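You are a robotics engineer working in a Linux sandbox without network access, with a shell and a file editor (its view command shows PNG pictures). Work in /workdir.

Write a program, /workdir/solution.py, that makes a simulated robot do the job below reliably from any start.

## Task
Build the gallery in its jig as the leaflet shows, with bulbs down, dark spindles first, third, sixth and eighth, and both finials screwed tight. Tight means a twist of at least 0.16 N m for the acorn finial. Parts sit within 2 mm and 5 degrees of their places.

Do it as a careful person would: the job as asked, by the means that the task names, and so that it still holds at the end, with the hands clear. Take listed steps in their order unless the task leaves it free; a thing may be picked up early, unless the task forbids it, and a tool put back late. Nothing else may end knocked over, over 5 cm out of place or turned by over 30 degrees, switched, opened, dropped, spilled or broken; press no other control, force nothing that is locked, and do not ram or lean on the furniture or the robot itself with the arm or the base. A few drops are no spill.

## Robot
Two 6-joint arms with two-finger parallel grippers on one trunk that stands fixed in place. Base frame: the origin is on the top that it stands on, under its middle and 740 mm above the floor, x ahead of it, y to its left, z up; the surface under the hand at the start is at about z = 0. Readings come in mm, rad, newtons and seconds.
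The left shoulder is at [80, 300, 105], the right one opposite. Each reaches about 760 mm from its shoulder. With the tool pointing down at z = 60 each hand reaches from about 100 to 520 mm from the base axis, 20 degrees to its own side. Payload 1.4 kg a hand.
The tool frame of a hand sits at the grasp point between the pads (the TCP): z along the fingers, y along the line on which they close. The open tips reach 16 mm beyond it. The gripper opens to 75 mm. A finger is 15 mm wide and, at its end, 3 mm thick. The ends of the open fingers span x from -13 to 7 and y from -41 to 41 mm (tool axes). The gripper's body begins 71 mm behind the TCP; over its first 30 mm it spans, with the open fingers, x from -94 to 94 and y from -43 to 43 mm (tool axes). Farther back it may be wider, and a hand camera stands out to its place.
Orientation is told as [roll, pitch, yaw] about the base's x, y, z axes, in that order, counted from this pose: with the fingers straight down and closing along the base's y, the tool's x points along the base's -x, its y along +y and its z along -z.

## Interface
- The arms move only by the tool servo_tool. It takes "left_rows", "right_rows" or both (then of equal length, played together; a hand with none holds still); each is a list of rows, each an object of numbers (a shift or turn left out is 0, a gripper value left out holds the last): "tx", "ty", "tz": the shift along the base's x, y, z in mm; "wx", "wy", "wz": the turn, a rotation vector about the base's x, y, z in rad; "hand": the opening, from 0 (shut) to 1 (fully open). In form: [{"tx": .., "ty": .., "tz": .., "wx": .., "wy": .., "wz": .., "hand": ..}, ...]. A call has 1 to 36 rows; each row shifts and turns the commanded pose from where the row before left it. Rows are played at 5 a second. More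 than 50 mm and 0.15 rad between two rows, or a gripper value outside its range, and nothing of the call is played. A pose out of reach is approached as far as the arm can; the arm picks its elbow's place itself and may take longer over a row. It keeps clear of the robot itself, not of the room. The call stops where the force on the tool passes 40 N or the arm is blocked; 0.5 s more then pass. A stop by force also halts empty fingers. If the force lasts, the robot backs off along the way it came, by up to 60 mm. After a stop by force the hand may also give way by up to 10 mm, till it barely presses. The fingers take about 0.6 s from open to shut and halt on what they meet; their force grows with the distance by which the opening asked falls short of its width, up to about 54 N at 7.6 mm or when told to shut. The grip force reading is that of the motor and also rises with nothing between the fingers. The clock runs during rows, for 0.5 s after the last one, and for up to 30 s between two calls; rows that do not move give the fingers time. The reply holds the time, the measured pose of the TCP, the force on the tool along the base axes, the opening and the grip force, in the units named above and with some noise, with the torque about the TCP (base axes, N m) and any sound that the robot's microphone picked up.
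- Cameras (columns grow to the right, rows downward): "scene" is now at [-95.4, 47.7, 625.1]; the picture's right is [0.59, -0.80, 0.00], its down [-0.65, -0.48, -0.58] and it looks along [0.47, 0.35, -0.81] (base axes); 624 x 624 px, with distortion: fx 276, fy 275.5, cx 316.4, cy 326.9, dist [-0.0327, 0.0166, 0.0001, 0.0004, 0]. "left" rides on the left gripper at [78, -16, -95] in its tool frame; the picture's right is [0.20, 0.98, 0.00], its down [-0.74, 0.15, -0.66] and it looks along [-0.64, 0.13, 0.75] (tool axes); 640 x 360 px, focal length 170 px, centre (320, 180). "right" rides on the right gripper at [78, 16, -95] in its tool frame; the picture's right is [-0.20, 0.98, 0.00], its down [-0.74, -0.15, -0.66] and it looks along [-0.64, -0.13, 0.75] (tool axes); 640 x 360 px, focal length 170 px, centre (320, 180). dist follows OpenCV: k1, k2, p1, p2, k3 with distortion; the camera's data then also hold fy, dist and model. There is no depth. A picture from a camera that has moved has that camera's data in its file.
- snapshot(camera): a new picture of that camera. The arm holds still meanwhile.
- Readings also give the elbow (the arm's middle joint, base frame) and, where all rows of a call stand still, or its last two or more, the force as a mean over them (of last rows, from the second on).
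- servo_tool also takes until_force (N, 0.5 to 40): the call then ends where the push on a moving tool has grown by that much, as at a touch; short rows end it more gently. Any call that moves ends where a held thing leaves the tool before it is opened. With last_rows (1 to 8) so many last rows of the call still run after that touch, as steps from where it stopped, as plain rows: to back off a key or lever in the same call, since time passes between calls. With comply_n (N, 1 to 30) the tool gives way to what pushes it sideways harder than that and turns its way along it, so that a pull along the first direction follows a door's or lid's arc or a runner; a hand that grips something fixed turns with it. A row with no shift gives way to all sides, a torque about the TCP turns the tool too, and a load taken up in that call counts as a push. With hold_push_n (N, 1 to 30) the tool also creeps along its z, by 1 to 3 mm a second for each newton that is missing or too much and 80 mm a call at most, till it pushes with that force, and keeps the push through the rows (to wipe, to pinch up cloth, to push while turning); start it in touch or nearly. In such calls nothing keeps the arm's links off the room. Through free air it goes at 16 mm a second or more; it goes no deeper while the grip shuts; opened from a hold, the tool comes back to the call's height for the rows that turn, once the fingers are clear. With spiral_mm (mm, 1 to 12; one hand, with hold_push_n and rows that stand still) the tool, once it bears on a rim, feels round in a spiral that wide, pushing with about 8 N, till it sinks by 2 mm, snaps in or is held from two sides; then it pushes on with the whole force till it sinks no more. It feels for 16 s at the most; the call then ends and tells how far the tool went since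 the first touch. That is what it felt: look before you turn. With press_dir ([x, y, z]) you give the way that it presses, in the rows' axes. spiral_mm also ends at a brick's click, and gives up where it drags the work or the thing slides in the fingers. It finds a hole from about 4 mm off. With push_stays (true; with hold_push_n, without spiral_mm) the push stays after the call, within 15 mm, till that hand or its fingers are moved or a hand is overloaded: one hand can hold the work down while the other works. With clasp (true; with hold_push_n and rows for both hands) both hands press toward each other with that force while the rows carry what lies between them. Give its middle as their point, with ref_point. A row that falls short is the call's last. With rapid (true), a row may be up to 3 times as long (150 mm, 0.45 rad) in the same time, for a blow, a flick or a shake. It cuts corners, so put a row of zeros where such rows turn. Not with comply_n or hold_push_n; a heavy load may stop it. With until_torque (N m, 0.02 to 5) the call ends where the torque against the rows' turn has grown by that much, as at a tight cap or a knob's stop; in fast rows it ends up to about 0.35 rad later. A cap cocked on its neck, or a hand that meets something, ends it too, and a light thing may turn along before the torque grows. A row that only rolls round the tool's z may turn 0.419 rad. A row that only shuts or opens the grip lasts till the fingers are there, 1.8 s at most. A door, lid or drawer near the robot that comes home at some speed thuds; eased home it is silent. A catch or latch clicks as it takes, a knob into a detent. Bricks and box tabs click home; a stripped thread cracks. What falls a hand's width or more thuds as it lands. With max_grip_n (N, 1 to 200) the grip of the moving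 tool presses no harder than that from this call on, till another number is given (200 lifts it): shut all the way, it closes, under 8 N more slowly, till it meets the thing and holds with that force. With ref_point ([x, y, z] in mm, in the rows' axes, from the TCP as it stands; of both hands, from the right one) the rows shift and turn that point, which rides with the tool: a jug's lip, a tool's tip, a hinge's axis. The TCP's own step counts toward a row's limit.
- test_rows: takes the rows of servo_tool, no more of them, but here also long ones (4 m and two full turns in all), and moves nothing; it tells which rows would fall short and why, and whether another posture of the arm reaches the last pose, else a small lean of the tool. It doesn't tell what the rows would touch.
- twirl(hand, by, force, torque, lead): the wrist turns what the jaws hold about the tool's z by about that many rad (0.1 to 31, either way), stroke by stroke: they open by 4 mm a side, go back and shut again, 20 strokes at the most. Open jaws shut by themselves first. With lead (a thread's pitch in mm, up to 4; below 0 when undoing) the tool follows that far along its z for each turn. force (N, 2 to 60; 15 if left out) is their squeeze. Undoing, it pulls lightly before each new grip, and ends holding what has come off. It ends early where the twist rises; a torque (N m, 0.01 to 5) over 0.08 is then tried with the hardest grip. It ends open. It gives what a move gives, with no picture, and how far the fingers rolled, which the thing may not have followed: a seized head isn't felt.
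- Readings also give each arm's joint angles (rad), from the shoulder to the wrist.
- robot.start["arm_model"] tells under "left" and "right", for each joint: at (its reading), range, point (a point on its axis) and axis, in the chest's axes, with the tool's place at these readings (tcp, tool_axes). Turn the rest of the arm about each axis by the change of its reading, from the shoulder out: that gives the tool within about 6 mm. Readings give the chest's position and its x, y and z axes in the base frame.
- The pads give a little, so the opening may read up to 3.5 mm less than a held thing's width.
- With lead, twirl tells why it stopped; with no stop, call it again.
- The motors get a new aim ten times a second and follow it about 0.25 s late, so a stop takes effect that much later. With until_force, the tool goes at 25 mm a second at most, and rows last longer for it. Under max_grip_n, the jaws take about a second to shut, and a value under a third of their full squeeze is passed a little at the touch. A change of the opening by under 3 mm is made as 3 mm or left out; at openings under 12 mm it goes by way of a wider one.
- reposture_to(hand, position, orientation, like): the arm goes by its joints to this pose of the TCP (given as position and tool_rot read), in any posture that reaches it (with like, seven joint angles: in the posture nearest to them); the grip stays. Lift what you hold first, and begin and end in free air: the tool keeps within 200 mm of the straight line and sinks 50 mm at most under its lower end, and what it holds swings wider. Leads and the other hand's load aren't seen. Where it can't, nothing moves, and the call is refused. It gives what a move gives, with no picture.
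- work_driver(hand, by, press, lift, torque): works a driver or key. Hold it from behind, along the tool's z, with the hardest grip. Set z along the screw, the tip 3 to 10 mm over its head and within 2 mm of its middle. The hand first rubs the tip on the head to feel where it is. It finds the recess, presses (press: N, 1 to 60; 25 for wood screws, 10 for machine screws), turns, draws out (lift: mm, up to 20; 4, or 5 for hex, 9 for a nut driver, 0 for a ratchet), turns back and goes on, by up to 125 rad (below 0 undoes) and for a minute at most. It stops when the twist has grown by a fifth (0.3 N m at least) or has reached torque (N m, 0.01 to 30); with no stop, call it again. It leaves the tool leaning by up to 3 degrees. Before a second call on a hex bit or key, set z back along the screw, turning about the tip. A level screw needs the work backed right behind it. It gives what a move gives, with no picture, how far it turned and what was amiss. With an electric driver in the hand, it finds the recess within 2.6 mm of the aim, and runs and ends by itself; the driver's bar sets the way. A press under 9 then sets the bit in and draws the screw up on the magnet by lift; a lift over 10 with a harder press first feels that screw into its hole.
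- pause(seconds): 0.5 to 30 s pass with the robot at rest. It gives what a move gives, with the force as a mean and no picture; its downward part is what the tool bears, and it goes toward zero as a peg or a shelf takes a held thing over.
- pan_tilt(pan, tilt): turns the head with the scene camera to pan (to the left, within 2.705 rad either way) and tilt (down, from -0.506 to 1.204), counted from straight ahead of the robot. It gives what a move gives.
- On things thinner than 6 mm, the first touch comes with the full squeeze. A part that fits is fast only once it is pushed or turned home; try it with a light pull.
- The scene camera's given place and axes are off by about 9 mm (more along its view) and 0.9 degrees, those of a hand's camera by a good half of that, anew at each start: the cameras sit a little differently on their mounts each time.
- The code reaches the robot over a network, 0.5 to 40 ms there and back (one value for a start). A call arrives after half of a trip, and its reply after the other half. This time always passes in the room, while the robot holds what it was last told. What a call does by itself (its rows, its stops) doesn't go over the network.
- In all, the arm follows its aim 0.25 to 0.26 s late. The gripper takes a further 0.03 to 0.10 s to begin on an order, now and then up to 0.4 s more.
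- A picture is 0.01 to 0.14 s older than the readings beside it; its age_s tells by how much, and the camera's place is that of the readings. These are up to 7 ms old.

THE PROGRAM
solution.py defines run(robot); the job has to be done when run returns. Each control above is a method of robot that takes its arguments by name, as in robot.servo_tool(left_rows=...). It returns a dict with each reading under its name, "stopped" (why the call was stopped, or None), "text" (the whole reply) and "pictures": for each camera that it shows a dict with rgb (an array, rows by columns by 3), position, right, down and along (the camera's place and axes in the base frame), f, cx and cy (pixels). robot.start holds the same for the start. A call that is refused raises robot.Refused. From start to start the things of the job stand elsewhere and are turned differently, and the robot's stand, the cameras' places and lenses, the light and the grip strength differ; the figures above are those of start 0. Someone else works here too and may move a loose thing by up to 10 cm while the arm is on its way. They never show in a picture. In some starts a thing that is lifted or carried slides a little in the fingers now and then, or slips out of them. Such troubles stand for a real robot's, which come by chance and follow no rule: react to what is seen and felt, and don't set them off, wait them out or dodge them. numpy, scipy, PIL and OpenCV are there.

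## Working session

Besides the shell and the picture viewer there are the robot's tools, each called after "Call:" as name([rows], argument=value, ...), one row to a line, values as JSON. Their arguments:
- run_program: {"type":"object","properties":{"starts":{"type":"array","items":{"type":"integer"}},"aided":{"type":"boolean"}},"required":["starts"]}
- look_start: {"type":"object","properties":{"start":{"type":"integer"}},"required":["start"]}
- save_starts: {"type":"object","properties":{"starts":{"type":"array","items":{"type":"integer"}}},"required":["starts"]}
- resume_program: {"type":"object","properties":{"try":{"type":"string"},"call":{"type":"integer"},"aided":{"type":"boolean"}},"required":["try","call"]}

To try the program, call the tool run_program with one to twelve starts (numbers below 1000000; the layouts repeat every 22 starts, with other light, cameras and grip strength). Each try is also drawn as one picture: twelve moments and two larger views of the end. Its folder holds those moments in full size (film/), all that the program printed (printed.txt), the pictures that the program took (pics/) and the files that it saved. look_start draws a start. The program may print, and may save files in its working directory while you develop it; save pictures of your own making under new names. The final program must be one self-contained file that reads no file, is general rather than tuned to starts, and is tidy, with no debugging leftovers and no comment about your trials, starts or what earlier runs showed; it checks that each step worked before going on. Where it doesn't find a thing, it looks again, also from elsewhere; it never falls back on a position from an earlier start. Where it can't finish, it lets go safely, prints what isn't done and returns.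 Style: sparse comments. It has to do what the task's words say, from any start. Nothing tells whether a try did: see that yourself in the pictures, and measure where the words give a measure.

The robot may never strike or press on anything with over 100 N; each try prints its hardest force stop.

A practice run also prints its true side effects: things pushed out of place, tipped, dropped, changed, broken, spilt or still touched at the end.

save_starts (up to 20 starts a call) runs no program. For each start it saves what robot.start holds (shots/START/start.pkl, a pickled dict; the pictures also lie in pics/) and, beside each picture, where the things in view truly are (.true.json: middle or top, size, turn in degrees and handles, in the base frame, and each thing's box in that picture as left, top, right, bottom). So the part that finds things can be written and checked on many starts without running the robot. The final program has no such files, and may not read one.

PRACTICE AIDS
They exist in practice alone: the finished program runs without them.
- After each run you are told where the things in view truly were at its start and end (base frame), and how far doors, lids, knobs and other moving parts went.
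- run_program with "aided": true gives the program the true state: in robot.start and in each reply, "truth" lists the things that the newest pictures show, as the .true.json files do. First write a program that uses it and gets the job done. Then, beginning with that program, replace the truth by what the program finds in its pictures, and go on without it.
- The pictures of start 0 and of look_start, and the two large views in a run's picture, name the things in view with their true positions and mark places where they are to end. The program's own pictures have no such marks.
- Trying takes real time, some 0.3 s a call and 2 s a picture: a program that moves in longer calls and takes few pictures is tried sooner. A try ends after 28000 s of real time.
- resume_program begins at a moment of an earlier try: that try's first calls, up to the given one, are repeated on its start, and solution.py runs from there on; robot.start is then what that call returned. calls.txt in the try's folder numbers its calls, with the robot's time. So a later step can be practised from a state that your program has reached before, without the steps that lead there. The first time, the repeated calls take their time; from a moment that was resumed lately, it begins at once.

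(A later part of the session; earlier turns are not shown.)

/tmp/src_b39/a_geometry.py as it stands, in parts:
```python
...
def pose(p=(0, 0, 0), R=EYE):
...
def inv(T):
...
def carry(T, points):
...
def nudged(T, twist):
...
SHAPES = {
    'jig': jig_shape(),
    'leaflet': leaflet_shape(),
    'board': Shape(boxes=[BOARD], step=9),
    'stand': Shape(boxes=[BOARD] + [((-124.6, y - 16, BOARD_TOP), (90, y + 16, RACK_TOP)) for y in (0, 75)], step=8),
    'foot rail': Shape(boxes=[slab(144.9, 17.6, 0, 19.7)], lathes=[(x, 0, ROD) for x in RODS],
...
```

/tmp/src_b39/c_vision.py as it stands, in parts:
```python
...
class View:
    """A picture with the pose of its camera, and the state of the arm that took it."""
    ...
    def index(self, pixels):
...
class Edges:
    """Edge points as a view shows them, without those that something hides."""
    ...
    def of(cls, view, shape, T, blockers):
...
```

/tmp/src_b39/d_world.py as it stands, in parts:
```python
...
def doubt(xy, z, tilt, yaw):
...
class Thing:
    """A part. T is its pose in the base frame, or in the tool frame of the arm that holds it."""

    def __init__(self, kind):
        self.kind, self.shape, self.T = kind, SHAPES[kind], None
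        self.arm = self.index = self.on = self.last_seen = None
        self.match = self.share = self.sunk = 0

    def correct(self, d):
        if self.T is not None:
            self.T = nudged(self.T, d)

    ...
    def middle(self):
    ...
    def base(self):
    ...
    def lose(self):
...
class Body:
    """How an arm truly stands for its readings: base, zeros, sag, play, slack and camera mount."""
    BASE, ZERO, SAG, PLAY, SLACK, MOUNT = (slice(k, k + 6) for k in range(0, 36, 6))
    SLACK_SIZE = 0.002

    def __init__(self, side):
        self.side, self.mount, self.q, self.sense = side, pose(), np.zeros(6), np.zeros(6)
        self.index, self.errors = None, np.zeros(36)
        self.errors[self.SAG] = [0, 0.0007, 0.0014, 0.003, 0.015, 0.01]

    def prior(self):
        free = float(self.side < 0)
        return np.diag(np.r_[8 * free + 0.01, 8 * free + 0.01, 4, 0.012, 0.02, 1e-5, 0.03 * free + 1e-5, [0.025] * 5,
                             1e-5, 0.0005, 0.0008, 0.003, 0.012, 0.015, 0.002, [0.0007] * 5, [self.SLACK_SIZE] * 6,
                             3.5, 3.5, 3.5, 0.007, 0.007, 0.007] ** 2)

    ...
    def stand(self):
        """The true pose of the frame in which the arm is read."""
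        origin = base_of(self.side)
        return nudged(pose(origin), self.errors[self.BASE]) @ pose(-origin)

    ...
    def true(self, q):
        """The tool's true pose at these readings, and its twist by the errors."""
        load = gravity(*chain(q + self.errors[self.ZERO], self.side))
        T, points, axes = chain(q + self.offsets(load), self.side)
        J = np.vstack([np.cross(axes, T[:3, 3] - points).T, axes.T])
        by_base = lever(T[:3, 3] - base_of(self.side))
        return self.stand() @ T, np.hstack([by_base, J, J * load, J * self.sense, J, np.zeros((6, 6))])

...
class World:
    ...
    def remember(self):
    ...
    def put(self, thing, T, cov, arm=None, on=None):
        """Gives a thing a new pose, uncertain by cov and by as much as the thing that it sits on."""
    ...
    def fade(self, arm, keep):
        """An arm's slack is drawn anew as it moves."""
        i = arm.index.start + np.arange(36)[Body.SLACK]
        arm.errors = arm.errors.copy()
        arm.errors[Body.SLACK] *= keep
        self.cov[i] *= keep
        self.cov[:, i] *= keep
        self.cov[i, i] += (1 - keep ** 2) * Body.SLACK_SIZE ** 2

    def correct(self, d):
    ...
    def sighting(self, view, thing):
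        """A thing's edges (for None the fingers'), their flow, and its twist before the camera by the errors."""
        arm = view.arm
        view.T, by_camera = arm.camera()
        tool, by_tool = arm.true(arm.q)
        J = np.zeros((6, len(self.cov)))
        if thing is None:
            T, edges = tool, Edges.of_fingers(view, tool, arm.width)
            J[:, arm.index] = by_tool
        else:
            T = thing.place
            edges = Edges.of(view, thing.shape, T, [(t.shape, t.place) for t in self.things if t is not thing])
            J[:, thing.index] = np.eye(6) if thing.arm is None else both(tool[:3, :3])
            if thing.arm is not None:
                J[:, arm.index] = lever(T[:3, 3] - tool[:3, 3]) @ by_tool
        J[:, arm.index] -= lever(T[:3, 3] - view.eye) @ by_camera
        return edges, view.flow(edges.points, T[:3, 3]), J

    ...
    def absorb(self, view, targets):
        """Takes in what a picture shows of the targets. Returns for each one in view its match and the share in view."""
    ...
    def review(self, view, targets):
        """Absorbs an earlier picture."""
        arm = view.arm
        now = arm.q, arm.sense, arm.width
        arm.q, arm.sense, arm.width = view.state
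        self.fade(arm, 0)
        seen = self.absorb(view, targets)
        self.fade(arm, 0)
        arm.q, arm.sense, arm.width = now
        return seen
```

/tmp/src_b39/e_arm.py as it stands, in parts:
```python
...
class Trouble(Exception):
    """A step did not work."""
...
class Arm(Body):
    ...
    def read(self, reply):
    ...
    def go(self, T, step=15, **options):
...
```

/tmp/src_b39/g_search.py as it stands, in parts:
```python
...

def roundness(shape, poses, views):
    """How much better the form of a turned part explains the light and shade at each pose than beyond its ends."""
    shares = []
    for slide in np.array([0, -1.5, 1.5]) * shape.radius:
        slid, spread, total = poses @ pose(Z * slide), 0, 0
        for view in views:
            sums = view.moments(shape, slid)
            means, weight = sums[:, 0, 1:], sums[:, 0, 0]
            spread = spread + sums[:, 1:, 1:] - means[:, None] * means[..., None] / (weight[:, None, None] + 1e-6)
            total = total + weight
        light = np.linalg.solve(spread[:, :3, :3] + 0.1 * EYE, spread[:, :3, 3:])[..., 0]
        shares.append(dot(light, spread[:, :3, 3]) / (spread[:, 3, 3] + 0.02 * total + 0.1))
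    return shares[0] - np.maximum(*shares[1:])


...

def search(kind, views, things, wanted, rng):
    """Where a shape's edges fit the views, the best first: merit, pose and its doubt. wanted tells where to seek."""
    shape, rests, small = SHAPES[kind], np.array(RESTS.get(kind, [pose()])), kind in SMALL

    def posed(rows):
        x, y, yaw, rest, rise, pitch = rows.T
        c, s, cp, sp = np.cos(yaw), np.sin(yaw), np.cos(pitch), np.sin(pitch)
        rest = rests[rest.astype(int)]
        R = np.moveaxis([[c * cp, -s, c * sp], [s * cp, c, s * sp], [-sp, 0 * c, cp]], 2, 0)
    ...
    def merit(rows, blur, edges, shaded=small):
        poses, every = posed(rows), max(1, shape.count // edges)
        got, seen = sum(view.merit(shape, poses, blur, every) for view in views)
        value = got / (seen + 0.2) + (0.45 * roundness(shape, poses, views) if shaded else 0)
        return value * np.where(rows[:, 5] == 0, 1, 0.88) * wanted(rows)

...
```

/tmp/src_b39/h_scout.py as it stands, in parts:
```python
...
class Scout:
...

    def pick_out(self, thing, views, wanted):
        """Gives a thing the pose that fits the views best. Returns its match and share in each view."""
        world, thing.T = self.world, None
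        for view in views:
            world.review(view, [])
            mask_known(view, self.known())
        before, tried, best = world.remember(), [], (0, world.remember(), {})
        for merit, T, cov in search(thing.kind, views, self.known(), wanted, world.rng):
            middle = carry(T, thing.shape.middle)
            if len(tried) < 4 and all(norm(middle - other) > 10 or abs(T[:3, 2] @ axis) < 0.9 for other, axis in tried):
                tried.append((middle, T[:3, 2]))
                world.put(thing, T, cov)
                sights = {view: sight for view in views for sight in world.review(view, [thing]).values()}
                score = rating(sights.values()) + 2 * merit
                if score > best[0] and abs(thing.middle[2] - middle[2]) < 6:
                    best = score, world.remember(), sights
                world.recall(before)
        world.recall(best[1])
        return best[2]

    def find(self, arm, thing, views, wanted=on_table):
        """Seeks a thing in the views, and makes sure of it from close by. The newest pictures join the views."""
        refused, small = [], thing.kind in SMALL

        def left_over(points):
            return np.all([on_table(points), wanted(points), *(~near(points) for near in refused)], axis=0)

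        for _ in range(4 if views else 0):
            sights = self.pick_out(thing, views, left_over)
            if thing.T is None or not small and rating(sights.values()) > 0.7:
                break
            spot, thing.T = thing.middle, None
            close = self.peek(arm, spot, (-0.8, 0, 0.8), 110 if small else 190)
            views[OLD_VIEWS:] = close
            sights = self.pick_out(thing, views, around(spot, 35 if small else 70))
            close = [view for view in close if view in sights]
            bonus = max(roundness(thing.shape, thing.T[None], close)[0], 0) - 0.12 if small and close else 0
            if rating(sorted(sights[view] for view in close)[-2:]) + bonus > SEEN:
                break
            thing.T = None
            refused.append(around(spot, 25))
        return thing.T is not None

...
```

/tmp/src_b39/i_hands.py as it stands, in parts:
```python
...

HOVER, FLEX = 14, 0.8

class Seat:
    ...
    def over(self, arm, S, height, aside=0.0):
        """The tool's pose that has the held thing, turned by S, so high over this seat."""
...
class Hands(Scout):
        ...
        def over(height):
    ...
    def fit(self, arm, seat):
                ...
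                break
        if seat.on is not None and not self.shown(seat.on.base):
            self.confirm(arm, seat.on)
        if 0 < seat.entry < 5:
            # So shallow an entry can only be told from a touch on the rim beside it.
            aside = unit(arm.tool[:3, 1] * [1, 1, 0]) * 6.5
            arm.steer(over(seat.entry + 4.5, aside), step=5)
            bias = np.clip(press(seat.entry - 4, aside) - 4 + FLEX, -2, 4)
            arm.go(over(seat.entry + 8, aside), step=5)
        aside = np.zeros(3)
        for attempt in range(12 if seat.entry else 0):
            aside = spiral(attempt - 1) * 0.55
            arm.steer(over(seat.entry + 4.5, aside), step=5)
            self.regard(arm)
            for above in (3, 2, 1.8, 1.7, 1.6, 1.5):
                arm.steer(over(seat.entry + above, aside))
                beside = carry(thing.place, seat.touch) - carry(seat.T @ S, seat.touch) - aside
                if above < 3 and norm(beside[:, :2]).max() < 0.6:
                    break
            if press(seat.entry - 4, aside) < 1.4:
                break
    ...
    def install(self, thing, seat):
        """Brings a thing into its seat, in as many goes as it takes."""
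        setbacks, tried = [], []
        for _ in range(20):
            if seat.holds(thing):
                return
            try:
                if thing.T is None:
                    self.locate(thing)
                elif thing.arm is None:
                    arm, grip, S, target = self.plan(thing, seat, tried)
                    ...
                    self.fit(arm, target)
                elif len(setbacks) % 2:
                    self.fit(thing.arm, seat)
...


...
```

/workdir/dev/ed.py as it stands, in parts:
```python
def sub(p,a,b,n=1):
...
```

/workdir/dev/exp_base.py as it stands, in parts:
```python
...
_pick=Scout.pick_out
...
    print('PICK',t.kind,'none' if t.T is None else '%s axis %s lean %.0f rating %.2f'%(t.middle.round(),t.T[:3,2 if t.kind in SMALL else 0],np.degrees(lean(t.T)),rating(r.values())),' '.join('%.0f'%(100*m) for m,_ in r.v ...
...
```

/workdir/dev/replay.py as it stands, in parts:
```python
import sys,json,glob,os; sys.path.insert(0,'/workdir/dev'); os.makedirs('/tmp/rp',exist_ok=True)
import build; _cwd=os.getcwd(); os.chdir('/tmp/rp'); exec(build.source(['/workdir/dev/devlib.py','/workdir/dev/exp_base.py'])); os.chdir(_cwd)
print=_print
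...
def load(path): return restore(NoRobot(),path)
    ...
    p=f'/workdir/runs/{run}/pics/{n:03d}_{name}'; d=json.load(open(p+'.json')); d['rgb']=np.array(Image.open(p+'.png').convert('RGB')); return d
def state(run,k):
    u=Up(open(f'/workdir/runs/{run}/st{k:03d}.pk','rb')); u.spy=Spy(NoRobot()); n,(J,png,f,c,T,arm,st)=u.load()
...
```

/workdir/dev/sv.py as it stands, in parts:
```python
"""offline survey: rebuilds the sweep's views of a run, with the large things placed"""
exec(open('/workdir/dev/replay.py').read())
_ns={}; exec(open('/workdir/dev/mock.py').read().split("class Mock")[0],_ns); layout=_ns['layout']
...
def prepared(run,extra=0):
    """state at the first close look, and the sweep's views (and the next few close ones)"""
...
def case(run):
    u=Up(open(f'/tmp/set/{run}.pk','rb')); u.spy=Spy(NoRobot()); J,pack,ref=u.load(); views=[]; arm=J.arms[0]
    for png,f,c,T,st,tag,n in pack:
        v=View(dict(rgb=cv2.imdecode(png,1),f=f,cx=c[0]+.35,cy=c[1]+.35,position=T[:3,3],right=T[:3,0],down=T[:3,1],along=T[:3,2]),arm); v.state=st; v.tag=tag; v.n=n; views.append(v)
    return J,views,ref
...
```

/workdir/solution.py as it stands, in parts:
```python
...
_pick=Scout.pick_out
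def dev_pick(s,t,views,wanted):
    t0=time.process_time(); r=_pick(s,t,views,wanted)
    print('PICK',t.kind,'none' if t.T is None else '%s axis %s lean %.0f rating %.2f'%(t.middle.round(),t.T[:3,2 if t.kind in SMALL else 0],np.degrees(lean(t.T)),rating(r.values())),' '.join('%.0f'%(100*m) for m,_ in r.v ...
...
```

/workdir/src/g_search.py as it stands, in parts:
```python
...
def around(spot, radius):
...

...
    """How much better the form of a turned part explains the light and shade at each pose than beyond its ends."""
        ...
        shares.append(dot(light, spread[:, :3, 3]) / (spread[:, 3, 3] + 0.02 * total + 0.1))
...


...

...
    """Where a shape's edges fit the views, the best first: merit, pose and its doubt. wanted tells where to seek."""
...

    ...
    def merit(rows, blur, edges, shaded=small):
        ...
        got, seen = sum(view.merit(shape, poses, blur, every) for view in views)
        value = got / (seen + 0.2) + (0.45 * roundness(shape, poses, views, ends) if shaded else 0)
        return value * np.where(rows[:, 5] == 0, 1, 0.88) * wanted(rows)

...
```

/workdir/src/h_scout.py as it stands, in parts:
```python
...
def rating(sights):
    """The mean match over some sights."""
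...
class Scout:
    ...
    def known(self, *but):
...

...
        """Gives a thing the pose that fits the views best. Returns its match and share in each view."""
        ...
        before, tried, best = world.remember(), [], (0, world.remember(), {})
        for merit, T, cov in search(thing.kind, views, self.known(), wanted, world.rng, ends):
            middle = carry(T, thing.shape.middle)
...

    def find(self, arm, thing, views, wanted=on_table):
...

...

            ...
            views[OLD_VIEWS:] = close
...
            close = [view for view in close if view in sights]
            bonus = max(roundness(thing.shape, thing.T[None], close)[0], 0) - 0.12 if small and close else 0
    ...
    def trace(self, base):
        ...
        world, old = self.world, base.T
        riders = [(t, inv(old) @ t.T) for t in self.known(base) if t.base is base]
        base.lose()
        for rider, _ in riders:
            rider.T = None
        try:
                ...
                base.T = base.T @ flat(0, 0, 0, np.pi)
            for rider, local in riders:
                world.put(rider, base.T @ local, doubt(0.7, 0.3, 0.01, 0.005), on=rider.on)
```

```bash
cd /workdir && diff -r src /tmp/src_b39; python - <<'EOF'
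exec(open('dev/ed.py').read())
g='src/g_search.py'
sub(g,"    return shares[0] - (np.minimum if shape is SHAPES['finial'] else np.maximum)(*shares[1:])","    return shares[0] - ends(*shares[1:])")
sub(g,"def roundness(shape, poses, views):","def roundness(shape, poses, views, ends=np.maximum):")
sub(g,"def search(kind, views, things, wanted, rng):","def search(kind, views, things, wanted, rng, ends=np.maximum):")
sub(g,"0.45 * roundness(shape, poses, views) if","0.45 * roundness(shape, poses, views, ends) if")
h='src/h_scout.py'
sub(h,"    def pick_out(self, thing, views, wanted):","    def pick_out(self, thing, views, wanted, ends=np.maximum):")
sub(h,"self.known(), wanted, world.rng):","self.known(), wanted, world.rng, ends):")
sub(h,"""            sights = self.pick_out(thing, views, around(spot, 35 if small else 70))
""","""            # A finial is nearly a ball: what lies beyond one of its ends must not decide which way it points.
            ends = np.minimum if thing.kind == 'finial' else np.maximum
            sights = self.pick_out(thing, views, around(spot, 35 if small else 70), ends)
""")
sub('dev/exp_base.py',"def dev_pick(s,t,views,wanted):\n    t0=time.process_time(); r=_pick(s,t,views,wanted)","def dev_pick(s,t,views,wanted,*a):\n    t0=time.process_time(); r=_pick(s,t,views,wanted,*a)")
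EOF
cat > /tmp/t5.py <<'EOF'
exec(open('/workdir/dev/sv.py').read())
print=lambda *a,**k:None
for run in sys.argv[1:]:
    J,views=prepared(run,6); J2,_=state(run,6)
    for v in views: v.arm=J2.arms[0]
    J=J2; J3,_=state(run,14); refs=[t.T for t in J3.finials]
    for t in J.finials: t.T=None
    mem=J.world.remember()
    for k,(t,T) in enumerate(zip(J.finials,refs)):
        vs=views[:10]+views[10+3*k:13+3*k]; out=''
        for ends in (np.maximum,np.minimum,np.minimum):
            s=J.pick_out(t,vs,around(carry(T,t.shape.middle),35),ends); close=[v for v in vs[10:] if v in s]
            out+=' | %s %s %.2f close %.2f rnd %.2f'%(t.middle.round(),t.T[:3,2].round(1),rating(s.values()),rating(sorted(s[v] for v in close)[-2:]),roundness(t.shape,t.T[None],close)[0] if close else -9)
        _print(run,out,flush=True)
EOF
(python /tmp/t5.py 039_start218 039_start200 039_start216 039_start120 > /tmp/t5_0.txt 2>&1 &); python /tmp/t5.py 039_start205 039_start204 037_start117 039_start202 > /tmp/t5_1.txt 2>&1; sleep 15; cat /tmp/t5_?.txt
```

```text
diff -r src/g_search.py /tmp/src_b39/g_search.py
75c75
<     return shares[0] - (np.minimum if shape is SHAPES['finial'] else np.maximum)(*shares[1:])
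---
>     return shares[0] - np.maximum(*shares[1:])
039_start218  | [399. 717.  21.] [-0.1 -0.5  0.9] 0.67 close 0.64 rnd 0.20 | [400. 719.  25.] [-0. -0.  1.] 0.88 close 0.85 rnd 0.32 | [400. 719.  25.] [-0. -0.  1.] 0.89 close 0.87 rnd 0.32
039_start218  | [397. 799.  18.] [-0.5 -0.5  0.7] 0.68 close 0.60 rnd 0.35 | [400. 809.  14.] [-0.  1.  0.] 0.75 close 0.85 rnd -0.03 | [400. 809.  14.] [-0.  1.  0.] 0.75 close 0.84 rnd -0.02
039_start200  | [536. 428.  25.] [-0.  0.  1.] 0.94 close 0.92 rnd 0.44 | [536. 428.  25.] [-0.  0.  1.] 0.93 close 0.88 rnd 0.44 | [536. 428.  25.] [-0.  0.  1.] 0.94 close 0.91 rnd 0.39
039_start200  | [581. 515.  12.] [ 0.8 -0.4 -0.3] 0.90 close 0.89 rnd 0.41 | [581. 515.  12.] [ 0.8 -0.4 -0.3] 0.90 close 0.89 rnd 0.44 | [581. 515.  12.] [ 0.8 -0.4 -0.3] 0.91 close 0.89 rnd 0.45
039_start205  | [410. 735.  10.] [ 0.9 -0.1 -0.4] 0.78 close 0.86 rnd 0.34 | [409. 735.  11.] [ 0.9 -0.1 -0.4] 0.77 close 0.86 rnd 0.34 | [409. 734.  11.] [ 0.9 -0.1 -0.4] 0.77 close 0.87 rnd 0.33
039_start205  | [303. 816.  16.] [-0.1 -0.9  0.5] 0.71 close 0.70 rnd -0.10 | [303. 828.  12.] [ 0.1  0.9 -0.4] 0.74 close 0.90 rnd 0.11 | [303. 829.  14.] [ 0.   1.  -0.3] 0.66 close 0.90 rnd 0.12
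039_start204  | [445. 707.  25.] [-0. -0.  1.] 0.94 close 0.92 rnd 0.29 | [445. 707.  25.] [-0. -0.  1.] 0.95 close 0.92 rnd 0.33 | [445. 707.  25.] [-0. -0.  1.] 0.94 close 0.91 rnd 0.28
039_start204  | [524. 745.  13.] [ 0.9  0.4 -0. ] 0.88 close 0.93 rnd -0.29 | [523. 744.  14.] [ 0.9  0.4 -0. ] 0.88 close 0.93 rnd -0.20 | [523. 744.  14.] [ 0.9  0.4 -0. ] 0.88 close 0.93 rnd -0.24
Traceback (most recent call last):
  File "/tmp/t5.py", line 12, in <module>
    s=J.pick_out(t,vs,around(carry(T,t.shape.middle),35),ends); close=[v for v in vs[10:] if v in s]
                             ~~~~~^^^^^^^^^^^^^^^^^^
  File "<string>", line 50, in carry
TypeError: 'NoneType' object is not subscriptable
```

```bash
cd /workdir && cat /tmp/t5_?.txt | grep -v "^ \|Trace\|TypeE" | tail -8 | cut -c1-220; python - <<'EOF'
exec(open('dev/ed.py').read())
d='src/d_world.py'
sub(d,'''    """How an arm truly stands for its readings: base, zeros, sag, play, slack and camera mount."""
    BASE, ZERO, SAG, PLAY, SLACK, MOUNT = (slice(k, k + 6) for k in range(0, 36, 6))
''','''    """How an arm truly stands for its readings: base, zeros, sag, play, slack, camera mount and drift."""
    BASE, ZERO, SAG, PLAY, SLACK, MOUNT, DRIFT = (slice(k, k + 6) for k in range(0, 42, 6))
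''')
sub(d,"self.index, self.errors = None, np.zeros(36)","self.index, self.errors = None, np.zeros(42)")
sub(d,"3.5, 3.5, 3.5, 0.007, 0.007, 0.007] ** 2)","3.5, 3.5, 3.5, 0.007, 0.007, 0.007, [0] * 6] ** 2)")
sub(d,"nudged(pose(origin), self.errors[self.BASE]) @","nudged(pose(origin), self.errors[self.BASE] + self.errors[self.DRIFT]) @")
sub(d,"J * self.sense, J, np.zeros((6, 6))])","J * self.sense, J, np.zeros((6, 6)), by_base])")
sub(d,'''        """An arm's slack is drawn anew as it moves."""
        i = arm.index.start + np.arange(36)[Body.SLACK]
        arm.errors = arm.errors.copy()
        arm.errors[Body.SLACK] *= keep
        self.cov[i] *= keep
        self.cov[:, i] *= keep
        self.cov[i, i] += (1 - keep ** 2) * Body.SLACK_SIZE ** 2
''','''        """An arm's slack is drawn anew as it moves, and so is the drift that a wrist bent far aside may have."""
        passing, bent = np.r_[Body.SLACK, Body.DRIFT], max(abs(arm.q[4] - np.pi / 2) - 0.65, 0)
        keep, size = np.repeat([keep, 1 - (1 - keep) ** 2], 6), np.repeat([Body.SLACK_SIZE, 9 * bent, 0], [6, 3, 3])
        arm.errors, i = arm.errors.copy(), arm.index.start + passing
        arm.errors[passing] *= keep
        self.cov[i] *= keep[:, None]
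        self.cov[:, i] *= keep
        self.cov[i, i] += (1 - keep ** 2) * size ** 2
''')
sub(d,'''        self.fade(arm, 0)
        arm.q, arm.sense, arm.width = now
''','''        arm.q, arm.sense, arm.width = now
        self.fade(arm, 0)
''')
i='src/i_hands.py'
sub(i,"HOVER, FLEX = 14, 0.8","HOVER, FLEX, FAINT = 14, 0.8, 0.55")
sub(i,'''            arm.go(over(seat.entry + 8, aside), step=5)
        else:
''','''            arm.go(over(seat.entry + 8, aside), step=5)
            if thing.match < FAINT:
                raise Trouble(f'the {thing.kind} is held badly')
        else:
''')
sub(i,"elif len(setbacks) % 2:","elif len(setbacks) % 2 and thing.match > FAINT:")
sub('dev/replay.py',"    v=View(dict(rgb=cv2.imdecode(png,1)","    widen(J)\n    v=View(dict(rgb=cv2.imdecode(png,1)")
sub('dev/replay.py',"def state(run,k):","""def widen(J):
    w=J.world
    for a in J.arms:
        if len(a.errors)==36:
            e=a.index.stop; w.cov=np.insert(np.insert(w.cov,[e]*6,0,0),[e]*6,0,1); a.errors=np.r_[a.errors,np.zeros(6)]
            for o in w.owners:
                if o.index.start>=e: o.index=slice(o.index.start+6,o.index.stop+6)
            a.index=slice(a.index.start,e+6)
def state(run,k):""")
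sub('dev/sv.py',"J,pack,ref=u.load(); views=[]","J,pack,ref=u.load(); widen(J); views=[]")
EOF
cat > /tmp/t6.py <<'EOF'
exec(open('/workdir/dev/replay.py').read())
np.set_printoptions(precision=1,suppress=True,linewidth=200)
for d in sorted(glob.glob('/workdir/runs/03[79]*')):
    run=d.split('/')[-1]
    if not os.path.exists(d+'/q.txt') or not os.path.getsize(d+'/q.txt'): continue
    Q=np.loadtxt(d+'/q.txt'); import re; last=None
    for l in open(d+'/log.txt'):
        m=re.match(r'  look (\d+) \[(\d+)\]',l)
        if not m: continue
        k,n=int(m[1]),int(m[2]); row=Q[Q[:,0]<=n][-1]
        if abs(row[12]-np.pi/2)<.75 or (run.endswith('205') and k>126): continue
        if last is not None and np.abs(row[8:14]-last).max()<.2: continue
        last=row[8:14]; out=''
        for on in (0,1):
            try: J,v=state(run,k)
            except Exception as e: break
            a=v.arm; w=J.world; i=a.index.start+36+np.arange(3); w.cov[i,i]=on*(9*max(abs(a.q[4]-np.pi/2)-.65,0))**2
            seen=w.absorb(v,w.things); out+='  %.2f share %.1f'%(rating(s for t,s in seen.items() if t.arm is None),sum(s[1] for t,s in seen.items() if t.arm is None))
        else: print(run,k,'H' if a.held else ' ',a.q,out,a.errors[36:39],flush=True)
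EOF
python /tmp/t6.py
```

```text
039_start216  | [362. 714.  25.] [-0. -0.  1.] 0.94 close 0.89 rnd 0.37 | [362. 714.  25.] [-0. -0.  1.] 0.94 close 0.90 rnd 0.36 | [362. 714.  25.] [-0. -0.  1.] 0.95 close 0.90 rnd 0.36
039_start216  | [351. 772.  25.] [-0. -0.  1.] 0.93 close 0.91 rnd 0.32 | [351. 772.  25.] [-0. -0.  1.] 0.93 close 0.90 rnd 0.35 | [351. 772.  25.] [-0. -0.  1.] 0.93 close 0.91 rnd 0.36
039_start120  | [493. 748.  25.] [-0. -0.  1.] 0.82 close 0.88 rnd 0.35 | [492. 748.  25.] [-0. -0.  1.] 0.78 close 0.88 rnd 0.40 | [493. 748.  25.] [-0. -0.  1.] 0.74 close 0.89 rnd 0.40
039_start120  | [421. 729.  25.] [-0. -0.  1.] 0.91 close 0.90 rnd 0.33 | [421. 729.  25.] [-0. -0.  1.] 0.91 close 0.91 rnd 0.35 | [422. 729.  25.] [-0.  0.  1.] 0.86 close 0.91 rnd 0.33
039_start205  | [410. 735.  10.] [ 0.9 -0.1 -0.4] 0.78 close 0.86 rnd 0.34 | [409. 735.  11.] [ 0.9 -0.1 -0.4] 0.77 close 0.86 rnd 0.34 | [409. 734.  11.] [ 0.9 -0.1 -0.4] 0.77 close 0.87 rnd 0.33
039_start205  | [303. 816.  16.] [-0.1 -0.9  0.5] 0.71 close 0.70 rnd -0.10 | [303. 828.  12.] [ 0.1  0.9 -0.4] 0.74 close 0.90 rnd 0.11 | [303. 829.  14.] [ 0.   1.  -0.3] 0.66 close 0.90 rnd 0.12
039_start204  | [445. 707.  25.] [-0. -0.  1.] 0.94 close 0.92 rnd 0.29 | [445. 707.  25.] [-0. -0.  1.] 0.95 close 0.92 rnd 0.33 | [445. 707.  25.] [-0. -0.  1.] 0.94 close 0.91 rnd 0.28
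039_start204  | [524. 745.  13.] [ 0.9  0.4 -0. ] 0.88 close 0.93 rnd -0.29 | [523. 744.  14.] [ 0.9  0.4 -0. ] 0.88 close 0.93 rnd -0.20 | [523. 744.  14.] [ 0.9  0.4 -0. ] 0.88 close 0.93 rnd -0.24
037_start110 126 H [ 1.3 -0.9  2.5  1.   2.7  0.9]   0.77 share 4.7  0.77 share 4.7 [0.6 1.2 0. ]
037_start111 33   [0.6 1.1 0.5 1.1 2.4 0.9]   0.00 share 0.0  0.00 share 0.0 [0. 0. 0.]
037_start111 35   [-0.   1.   0.6  1.   0.7 -0.8]   0.53 share 2.9  0.64 share 2.8 [-4.1 -0.7  0. ]
037_start112 69 H [ 1.5 -0.3  2.4  0.9  2.8 -1.7]   0.81 share 6.6  0.81 share 6.6 [ 0.5 -0.1 -0.2]
037_start112 72 H [ 1.5 -0.1  2.7  0.4  2.8 -1.7]   0.81 share 6.8  0.81 share 6.8 [-0.4  0.2  0.1]
037_start112 112 H [-0.8  0.5  1.6  1.3  0.7 -1.9]   0.86 share 5.8  0.87 share 5.8 [ 0.7 -0.7 -0.5]
037_start114 19   [0.3 0.8 0.8 0.9 2.4 0.9]   0.00 share 0.0  0.00 share 0.0 [0. 0. 0.]
037_start114 21   [-0.3  1.   0.5  1.2  0.7 -0.6]   0.32 share 0.7  0.31 share 0.7 [0. 0. 0.]
037_start114 92 H [-0.9 -0.   1.6  1.3  0.7 -1.3]   0.89 share 6.6  0.88 share 6.6 [ 0.3 -1.  -0.2]
037_start114 94   [-0.9 -0.   2.   1.   0.7 -1.3]   0.78 share 7.3  0.79 share 7.3 [ 0.3 -0.4 -0.2]
037_start116 10   [-1.1  0.8  0.8  0.9  0.7 -0.9]   0.68 share 1.7  0.68 share 1.7 [0.2 0.6 0. ]
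037_start117 95 H [-1.5 -0.9  2.5  0.6  0.5 -0.8]   0.64 share 1.7  0.70 share 1.7 [-2.2  0.9  3.5]
037_start118 68 H [-0.  -0.1  1.7  1.3  0.7 -1.2]   0.82 share 1.5  0.82 share 1.5 [-0.3 -1.1 -0.1]
037_start118 70   [-0.  -0.2  2.1  1.   0.7 -1.2]   0.81 share 3.2  0.81 share 3.2 [-0.7 -0.1 -0.5]
037_start118 106   [-1.2  0.9  0.6  1.1  0.7 -1. ]   0.56 share 1.2  0.59 share 1.2 [-3.7 -1.1 -0.3]
037_start120 24   [-0.3  1.   0.4  1.2  0.7 -0.5]   0.38 share 0.8  0.43 share 0.8 [-3.1  0.   3. ]
039_start111 76 H [-2.2  0.5  1.9  1.2  0.6  0.9]   0.69 share 6.3  0.66 share 6.3 [ 0.4  0.8 -2.6]
039_start120 62 H [-0.8 -0.   1.6  1.3  0.7 -1.2]   0.87 share 7.1  0.86 share 7.1 [-0.2 -0.7 -0.3]
039_start120 65 H [-0.8 -0.   2.   0.9  0.7 -1.3]   0.78 share 6.1  0.77 share 6.1 [-0.2 -0.  -0.5]
039_start200 68 H [ 1.5 -0.3  2.4  0.9  2.8 -1.7]   0.84 share 6.5  0.83 share 6.5 [ 0.3 -0.1  0.1]
039_start200 72   [ 1.5 -0.2  2.6  0.6  2.8 -1.7]   0.84 share 7.8  0.84 share 7.8 [ 0.3  0.5 -0.2]
039_start202 62 H [-0.8 -0.   1.6  1.3  0.7 -1.3]   0.90 share 7.3  0.90 share 7.3 [-0.1 -0.7 -0.2]
039_start202 64   [-0.9 -0.1  2.   1.   0.7 -1.3]   0.82 share 7.2  0.82 share 7.2 [-0.  -0.8 -0.7]
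039_start204 4   [-1.1  0.8  0.8  0.9  0.7 -0.9]   0.74 share 1.6  0.74 share 1.6 [1.1 0.1 1.2]
039_start205 97 H [-1.5 -0.9  2.5  0.6  0.5 -0.8]   0.60 share 2.3  0.72 share 2.3 [-2.   0.7  2. ]
039_start205 114 H [-0.8  0.7  1.2  1.4  2.3  1.9]   0.57 share 1.0  0.63 share 1.0 [ 0.2  0.4 -0.2]
039_start205 125 H [ 1.5 -0.8  2.4  1.2  2.7  1.2]   0.44 share 4.8  0.75 share 4.8 [-8.9  3.4  0.9]
039_start208 61 H [-0.8 -0.   1.6  1.3  0.7 -1.3]   0.89 share 6.9  0.89 share 6.9 [ 0.2 -0.5 -0.1]
039_start208 71   [-0.8 -0.   1.9  1.   0.7 -1.3]   0.83 share 7.1  0.82 share 7.1 [-0.1 -0.4 -0.7]
039_start216 67 H [-1.9  0.5  1.9  1.2  0.6  1. ]   0.85 share 8.1  0.85 share 8.1 [ 0.9 -0.3 -1.7]
039_start216 120   [-1.5  0.8  0.8  1.4  0.6 -1.4]   0.75 share 0.9  0.77 share 0.9 [-3.4 -1.4  0.2]
039_start218 150   [-1.   0.5  1.8  0.8  2.3 -1.7]   0.81 share 0.8  0.80 share 0.8 [ 0.2 -0.4 -0.3]
039_start218 152 H [ 1.3 -0.9  2.5  0.9  2.7  0.9]   0.64 share 5.0  0.74 share 5.0 [ 1.1  3.1 -0.1]
```

```bash
cd /workdir && grep -h -r "Trying again\|Giving up" runs/0[23]*/log.txt | sort | uniq -c | sort -rn; grep -l "not where it was\|had been moved" runs/0[23]*/log.txt | tr '\n' ' '; cat dev/mock.py | head -150; cat dev/full.py dev/build.py
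```

```text
     15 Trying again: there is no free way for the arm.
     11 Trying again: the finial does not go in.
      7 Trying again: the finial is not where it was.
      6 Trying again: a move was refused (row 1 steps farther than a row can; nothing moved).
      5 Trying again: the jig had been moved.
      5 Trying again: the foot rail is held badly.
      4 Trying again: there is no place to put the foot rail down.
      4 Trying again: the spindle is held badly.
      2 Trying again: the top rail is not where it was.
      2 Trying again: the gallery has shifted.
      1 Trying again: the spindle has slipped out of the fingers.
      1 Trying again: the jig is not to be found.
      1 Trying again: a pose is out of reach.
runs/025_start44/log.txt runs/030_start44/log.txt runs/030_start48/log.txt runs/033_start44/log.txt runs/034_start58/log.txt runs/036_start103/log.txt runs/036_start104/log.txt runs/037_start110/log.txt runs/037_start118/log.txt runs/039_start205/log.txt runs/039_start216/log.txt import sys,json,glob; sys.path.insert(0,'/workdir/dev')
def layout(st):
    T={}
    for k in (st%22,st%22+22):
      for f in glob.glob(f'/workdir/shots/{k}/pics/*.true.json'):
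        J=json.load(open(f))
        for t in (J if isinstance(J,list) else J['things']):
            if 'yaw' in t: T[(t['name'],round(t['centre'][0]/30),round(t['centre'][1]/30))]=t
    return list(T.values())
class Mock:
    class Refused(Exception): pass
    def __init__(s,st):
        d=pickle.load(open(f'/workdir/shots/{st}/start.pkl','rb')); s.truth=layout(st); s.t=0; s.w={'left':75.,'right':75.}; s.T={}; s.stop=0; s.mz=0
        for h in s.w:
            r,p,y=d[h+'_tool_rot']; s.T[h]=pose(d[h+'_position'],turn(Z*y)@turn(Y*p)@turn(X*r)@DOWN)
        s.start=s.reply(); s.start['pictures']=d['pictures']
    def reply(s):
        from scipy.spatial.transform import Rotation as Ro
        r=dict(stopped=None,text='',time=s.t,truth=s.truth)
        for h in s.w:
            r.update({h+'_position':s.T[h][:3,3].tolist(),h+'_tool_rot':Ro.from_matrix(s.T[h][:3,:3]@DOWN).as_euler('xyz').tolist(),h+'_grip_width':s.w[h],h+'_ft_force':[0,0,0],h+'_wrist_torque':[0,0,max(0,s.mz-6*2*np.pi)*.8],h+'_grasp_force':0})
        return r
    def servo_tool(s,left_rows=None,right_rows=None,**k):
        for h,rows in(('left',left_rows),('right',right_rows)):
            for r in rows or []:
                d=np.array([r.get(x,0) for x in('tx','ty','tz','wx','wy','wz')]); assert norm(d[:3])<=50 and (norm(d[3:])<=.15 or k.get('rapid')),d
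                s.T[h]=nudged(s.T[h],d); s.t+=.2; q=joints(s.T[h],1 if h=='left' else -1)
                if leeway(q)<-.02: print('MOCK out of reach',h,q)
                if 'hand' in r: s.w[h]=r['hand']*75 if r['hand']>0 else s.stop
                if s.w[h]==s.stop: s.mz-=d[5]
        s.t+=.5; return s.reply()
def mockify():
    Arm.snapshot=lambda a: None
    def study(s,v):
        NL[0]+=1
        for t in s.world.things: t.match=t.share=1
    Scout.study=study; take=Hands.take; screw=Builder.screw; lose=Thing.lose
    def tk(s,arm,thing,grip,*a,**k): s.robot._r.stop=grip.width-1; return take(s,arm,thing,grip,*a,**k)
    def sc(s,*a): s.robot._r.mz=0; return screw(s,*a)
    def ls(t): t.was=t.place; lose(t)
    def loc(s,t):
        T=t.was
        if t.kind=='finial' and lean(T)>1: T=flat(*t.last_seen[:2],level(s.known(),t.last_seen[None])[0],heading(T[:3,2]))@RESTS['finial'][2]
        s.world.put(t,T,doubt(1,1,.01,.01))
    Hands.take=tk; Builder.screw=sc; Thing.lose=ls; Scout.locate=loc
def mock_job(st,turn_by=0):
    m=Mock(st); J=Builder(Spy(m)); w=J.world; L,R=J.arms; L.ready=R.ready=True
    for a in J.arms: a.follow([raised(a.q,a.side,40)])
    R.follow([joints(stance(-1,*PARK['right']),-1)])
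    seen=[]
    def add(kind,T,**k):
        if any(kind==a and norm(b-T[:3,3])<20 for a,b in seen): return
        seen.append((kind,T[:3,3])); t=next((o for o in w.owners if isinstance(o,Thing) and o.kind==kind and o.T is None),None) or J.new(kind); w.put(t,T,doubt(1,1,.01,.01),**k); return t
    for kind,T,n in from_truth(m.truth):
        if kind!='spindle': add(kind,T)
    pass
    for t in m.truth:
        if t['tilt']>3:
            kind='post' if 'post' in t['name'] else 'finial'; x,y,z=t['centre']; out=heading(np.array([x-60,y-300]))
            yaw=np.radians(LYING.get((st%22,round(x/100)),np.degrees(out)))+turn_by
            add(kind,flat(x,y,0,yaw)@RESTS[kind][1+(t['tilt']>100)] if t['tilt']>60 else flat(x,y,z,yaw)@spin(Y*np.radians(t['tilt']))@pose(-14*Z))
        if 'leaflet' in t['name']: add('leaflet',flat(*t['centre'][:2],0,np.radians(t['yaw']))@pose(-29*Y))
    if st%22==2: add('finial',flat(536,428,9))
    if not get(J,'leaflet'): add('leaflet',flat(J.jig.T[0,3]+260,J.jig.T[1,3],0,-np.pi/2))
    sp=[t for t in m.truth if 'spindle' in t['name']]; P=np.array([t['centre'] for t in sp]); pass
    if not get(J,'stand'): add('stand',flat(P[:,0].min()+100,P[:,1].min(),0))
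    for t in sp:
        o=add('spindle',flat(*t['centre'][:2],12),on=get(J,'stand')[0])
        if o: o.sunk=9; (J.dark if 'dark' in t['name'] else J.pale).append(o)
    return J
LYING={(0,4):-21,(1,3):90,(2,6):-25,(2,3):99,(7,4):-9,(7,3):86,(7,1):100}
if __name__=='__main__':
    import os; os.makedirs('/tmp/mock',exist_ok=True); os.chdir('/tmp/mock')
    exec(open('/workdir/solution.py').read()); mockify()
    def save(*a): pass
    def print(*a,**k):
        if not str(a[0]).startswith(('   ','LETGO')): _print(*a,flush=True)
    for st in sys.argv[1:]:
        print('=====',st); J=mock_job(int(st)); print([len(x) for x in (J.dark,J.pale,J.posts,J.finials)])
        try: J.build()
        except Exception as e:
            import traceback; _print(traceback.format_exc()[-600:])
        print('time %.0f'%J.robot.t,'calls',J.robot.n,'looks',NL[0]); NL[0]=0
RESUME=None
LIMIT[0]=99
UNDO=False
def undo_test(J):
    for st in J.stages[-1]:
        f,seat=st.part,st.seat
        if f is None: continue
        a,g,first,last=J.stroke_for(f,seat)
        def at(an,lift=0): H=seat.T@flat(0,0,1+lift,an)@g.T; return a.eased(H,H[:3,3])
        J.travel(a,at(last,rise_over(f,at(last))),39); J.look(a); a.go(at(last),step=8); J.look(a); a.go(at(last)); a.grip(0); out=[]
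        for an in np.arange(last+.07,min(last+2.2,first),.07):
            a.go(at(an)); out.append(a.torque[2]+np.cross(a.tool[:3,3]-seat.T[:3,3],a.force)[2]/1000)
        print('UNDO',st.name,np.array(out)); a.grip(39); a.go(at(an,35))
def run(robot):
    import os; print("ENV",{k:v for k,v in os.environ.items() if "THREAD" in k},cv2.getNumThreads())
    J=restore(robot,RESUME) if RESUME else Builder(Spy(robot))
    try:
        if not RESUME: J.survey(); save(J,'survey')
        J.build()
        if UNDO: undo_test(J)
    except Enough: pass
    except Trouble as e:
        import traceback; traceback.print_exc(file=LOG); _print('FAILED',e)
    J.withdraw()
    _print('done',sum(s.part is not None for s in J.steps),'t',J.robot.t)
import sys,glob,os
def source(extra=()):
    return ''.join(open(f).read() for f in sorted(glob.glob('/workdir/src/[a-y]_*.py'))+list(extra))
if __name__=='__main__':
    open('/workdir/solution.py','w').write(source(['/workdir/dev/'+f for f in sys.argv[1:]]).rstrip()+'\n')
```

```bash
cd /workdir && grep -c "jig had been moved" runs/0[23]*/log.txt | grep -v ":0"; python - <<'EOF'
exec(open('dev/ed.py').read())
d='src/d_world.py'
sub(d,'''    """A part. T is its pose in the base frame, or in the tool frame of the arm that holds it."""
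''','''    """A part. T is its pose in the base frame, or in the tool frame of the arm that holds it."""
    cargo = ()  # while it is sought: what sits on it, and where
''')
sub(d,'''            edges = Edges.of(view, thing.shape, T, [(t.shape, t.place) for t in self.things if t is not thing])
''','''            others = [(t.shape, t.place) for t in self.things if t is not thing]
            edges = Edges.of(view, thing.shape, T, others + [(t.shape, T @ local) for t, local in thing.cargo])
''')
h='src/h_scout.py'
sub(h,'''        riders = [(t, inv(old) @ t.T) for t in self.known(base) if t.base is base]
        base.lose()
        for rider, _ in riders:
''','''        base.cargo = [(t, inv(old) @ t.T) for t in self.known(base) if t.base is base]
        base.lose()
        for rider, _ in base.cargo:
''')
sub(h,'''            for rider, local in riders:
                world.put(rider, base.T @ local, doubt(0.7, 0.3, 0.01, 0.005), on=rider.on)
''','''            for rider, local in base.cargo:
                world.put(rider, base.T @ local, doubt(0.7, 0.3, 0.01, 0.005), on=rider.on)
            base.cargo = ()
''')
EOF
cat > /tmp/t7.py <<'EOF'
exec(open('/workdir/dev/replay.py').read())
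run='039_start205'
for ks,close in (((127,128,129,130,131,132),()),((127,128,129,130,131,132),(133,)),((127,128,129,130,131,132),(134,135,136))):
  for on in (0,1):
    J,_=state(run,126); b=J.jig; old=b.T; arm=J.arms[0]; views=[]
    for k in ks+close:
        _,v=state(run,k); st=v.state; v.arm=arm; views.append(v)
    cargo=[(t,inv(old)@t.T) for t in J.known(b) if t.base is b]; b.cargo=cargo if on else (); b.lose()
    for t,_ in cargo: t.T=None
    J.pick_out(b,views,around(old[:3,3],170))
EOF
python /tmp/t7.py
```

```text
runs/030_start44/log.txt:4
runs/039_start205/log.txt:1
PICK jig [216. 335.  17.] axis [-0.01  1.   -0.  ] lean 0 rating 0.61 100 59 57 63 50 97 2.4s
PICK jig [217. 335.  17.] axis [-0.01  1.   -0.  ] lean 0 rating 0.85 100 100 82 88 94 97 2.6s
PICK jig [216. 335.  17.] axis [-0.01  1.   -0.  ] lean 0 rating 0.56 96 60 57 62 52 97 44 2.1s
PICK jig [217. 335.  17.] axis [-0.01  1.   -0.  ] lean 0 rating 0.76 96 100 82 88 94 97 54 2.2s
PICK jig [216. 335.  17.] axis [ 0.01 -1.    0.  ] lean 0 rating 0.55 96 59 56 63 50 97 48 51 53 2.7s
PICK jig [216. 335.  17.] axis [ 0.01 -1.    0.  ] lean 0 rating 0.85 96 100 84 88 93 97 85 84 89 2.7s
```

```bash
cd /workdir && python dev/build.py devlib.py exp_base.py full.py && (timeout 500 python dev/mock.py 0 7 > /tmp/mk0.txt 2>&1 &) ; cd /workdir && timeout 500 python dev/mock.py 2 11 > /tmp/mk1.txt 2>&1; sleep 10; grep -h "=====\|time\|Trying\|Error\|MOCK" /tmp/mk0.txt /tmp/mk1.txt
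```

```text
===== 0
time 820 calls 556 looks 107
===== 7
time 863 calls 578 looks 111
===== 2
time 829 calls 583 looks 115
===== 11
time 806 calls 587 looks 116
```

```bash
cd /workdir && rm -f ov0*.jpg st0*.pk && cat src/[a-z]_*.py > solution.py && python -c "
import ast,sys; s=open('solution.py').read(); ast.parse(s); print(len(s.splitlines()),'lines', max(map(len,s.splitlines())))
import importlib.util as u; sp=u.spec_from_file_location('s','solution.py'); m=u.module_from_spec(sp); sp.loader.exec_module(m); print(m.run)" && (python -m pyflakes solution.py 2>&1 | head); df -h /workdir /tmp | tail -2; free -m | head -2; python -c "print([(n,n%22) for n in range(308,331)])"; cp solution.py /tmp/sol_040.py; pgrep -fa python
```

```text
2034 lines 138
<function run at 0x7ff32caa6700>
python3.13: No module named pyflakes
/dev/vda        252G   13G   69G  16% /
/dev/vda        252G   13G   69G  16% /
               total        used        free      shared  buff/cache   available
Mem:            3984         392        3453          13         394        3592
[(308, 0), (309, 1), (310, 2), (311, 3), (312, 4), (313, 5), (314, 6), (315, 7), (316, 8), (317, 9), (318, 10), (319, 11), (320, 12), (321, 13), (322, 14), (323, 15), (324, 16), (325, 17), (326, 18), (327, 19), (328, 20), (329, 21), (330, 0)]
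```

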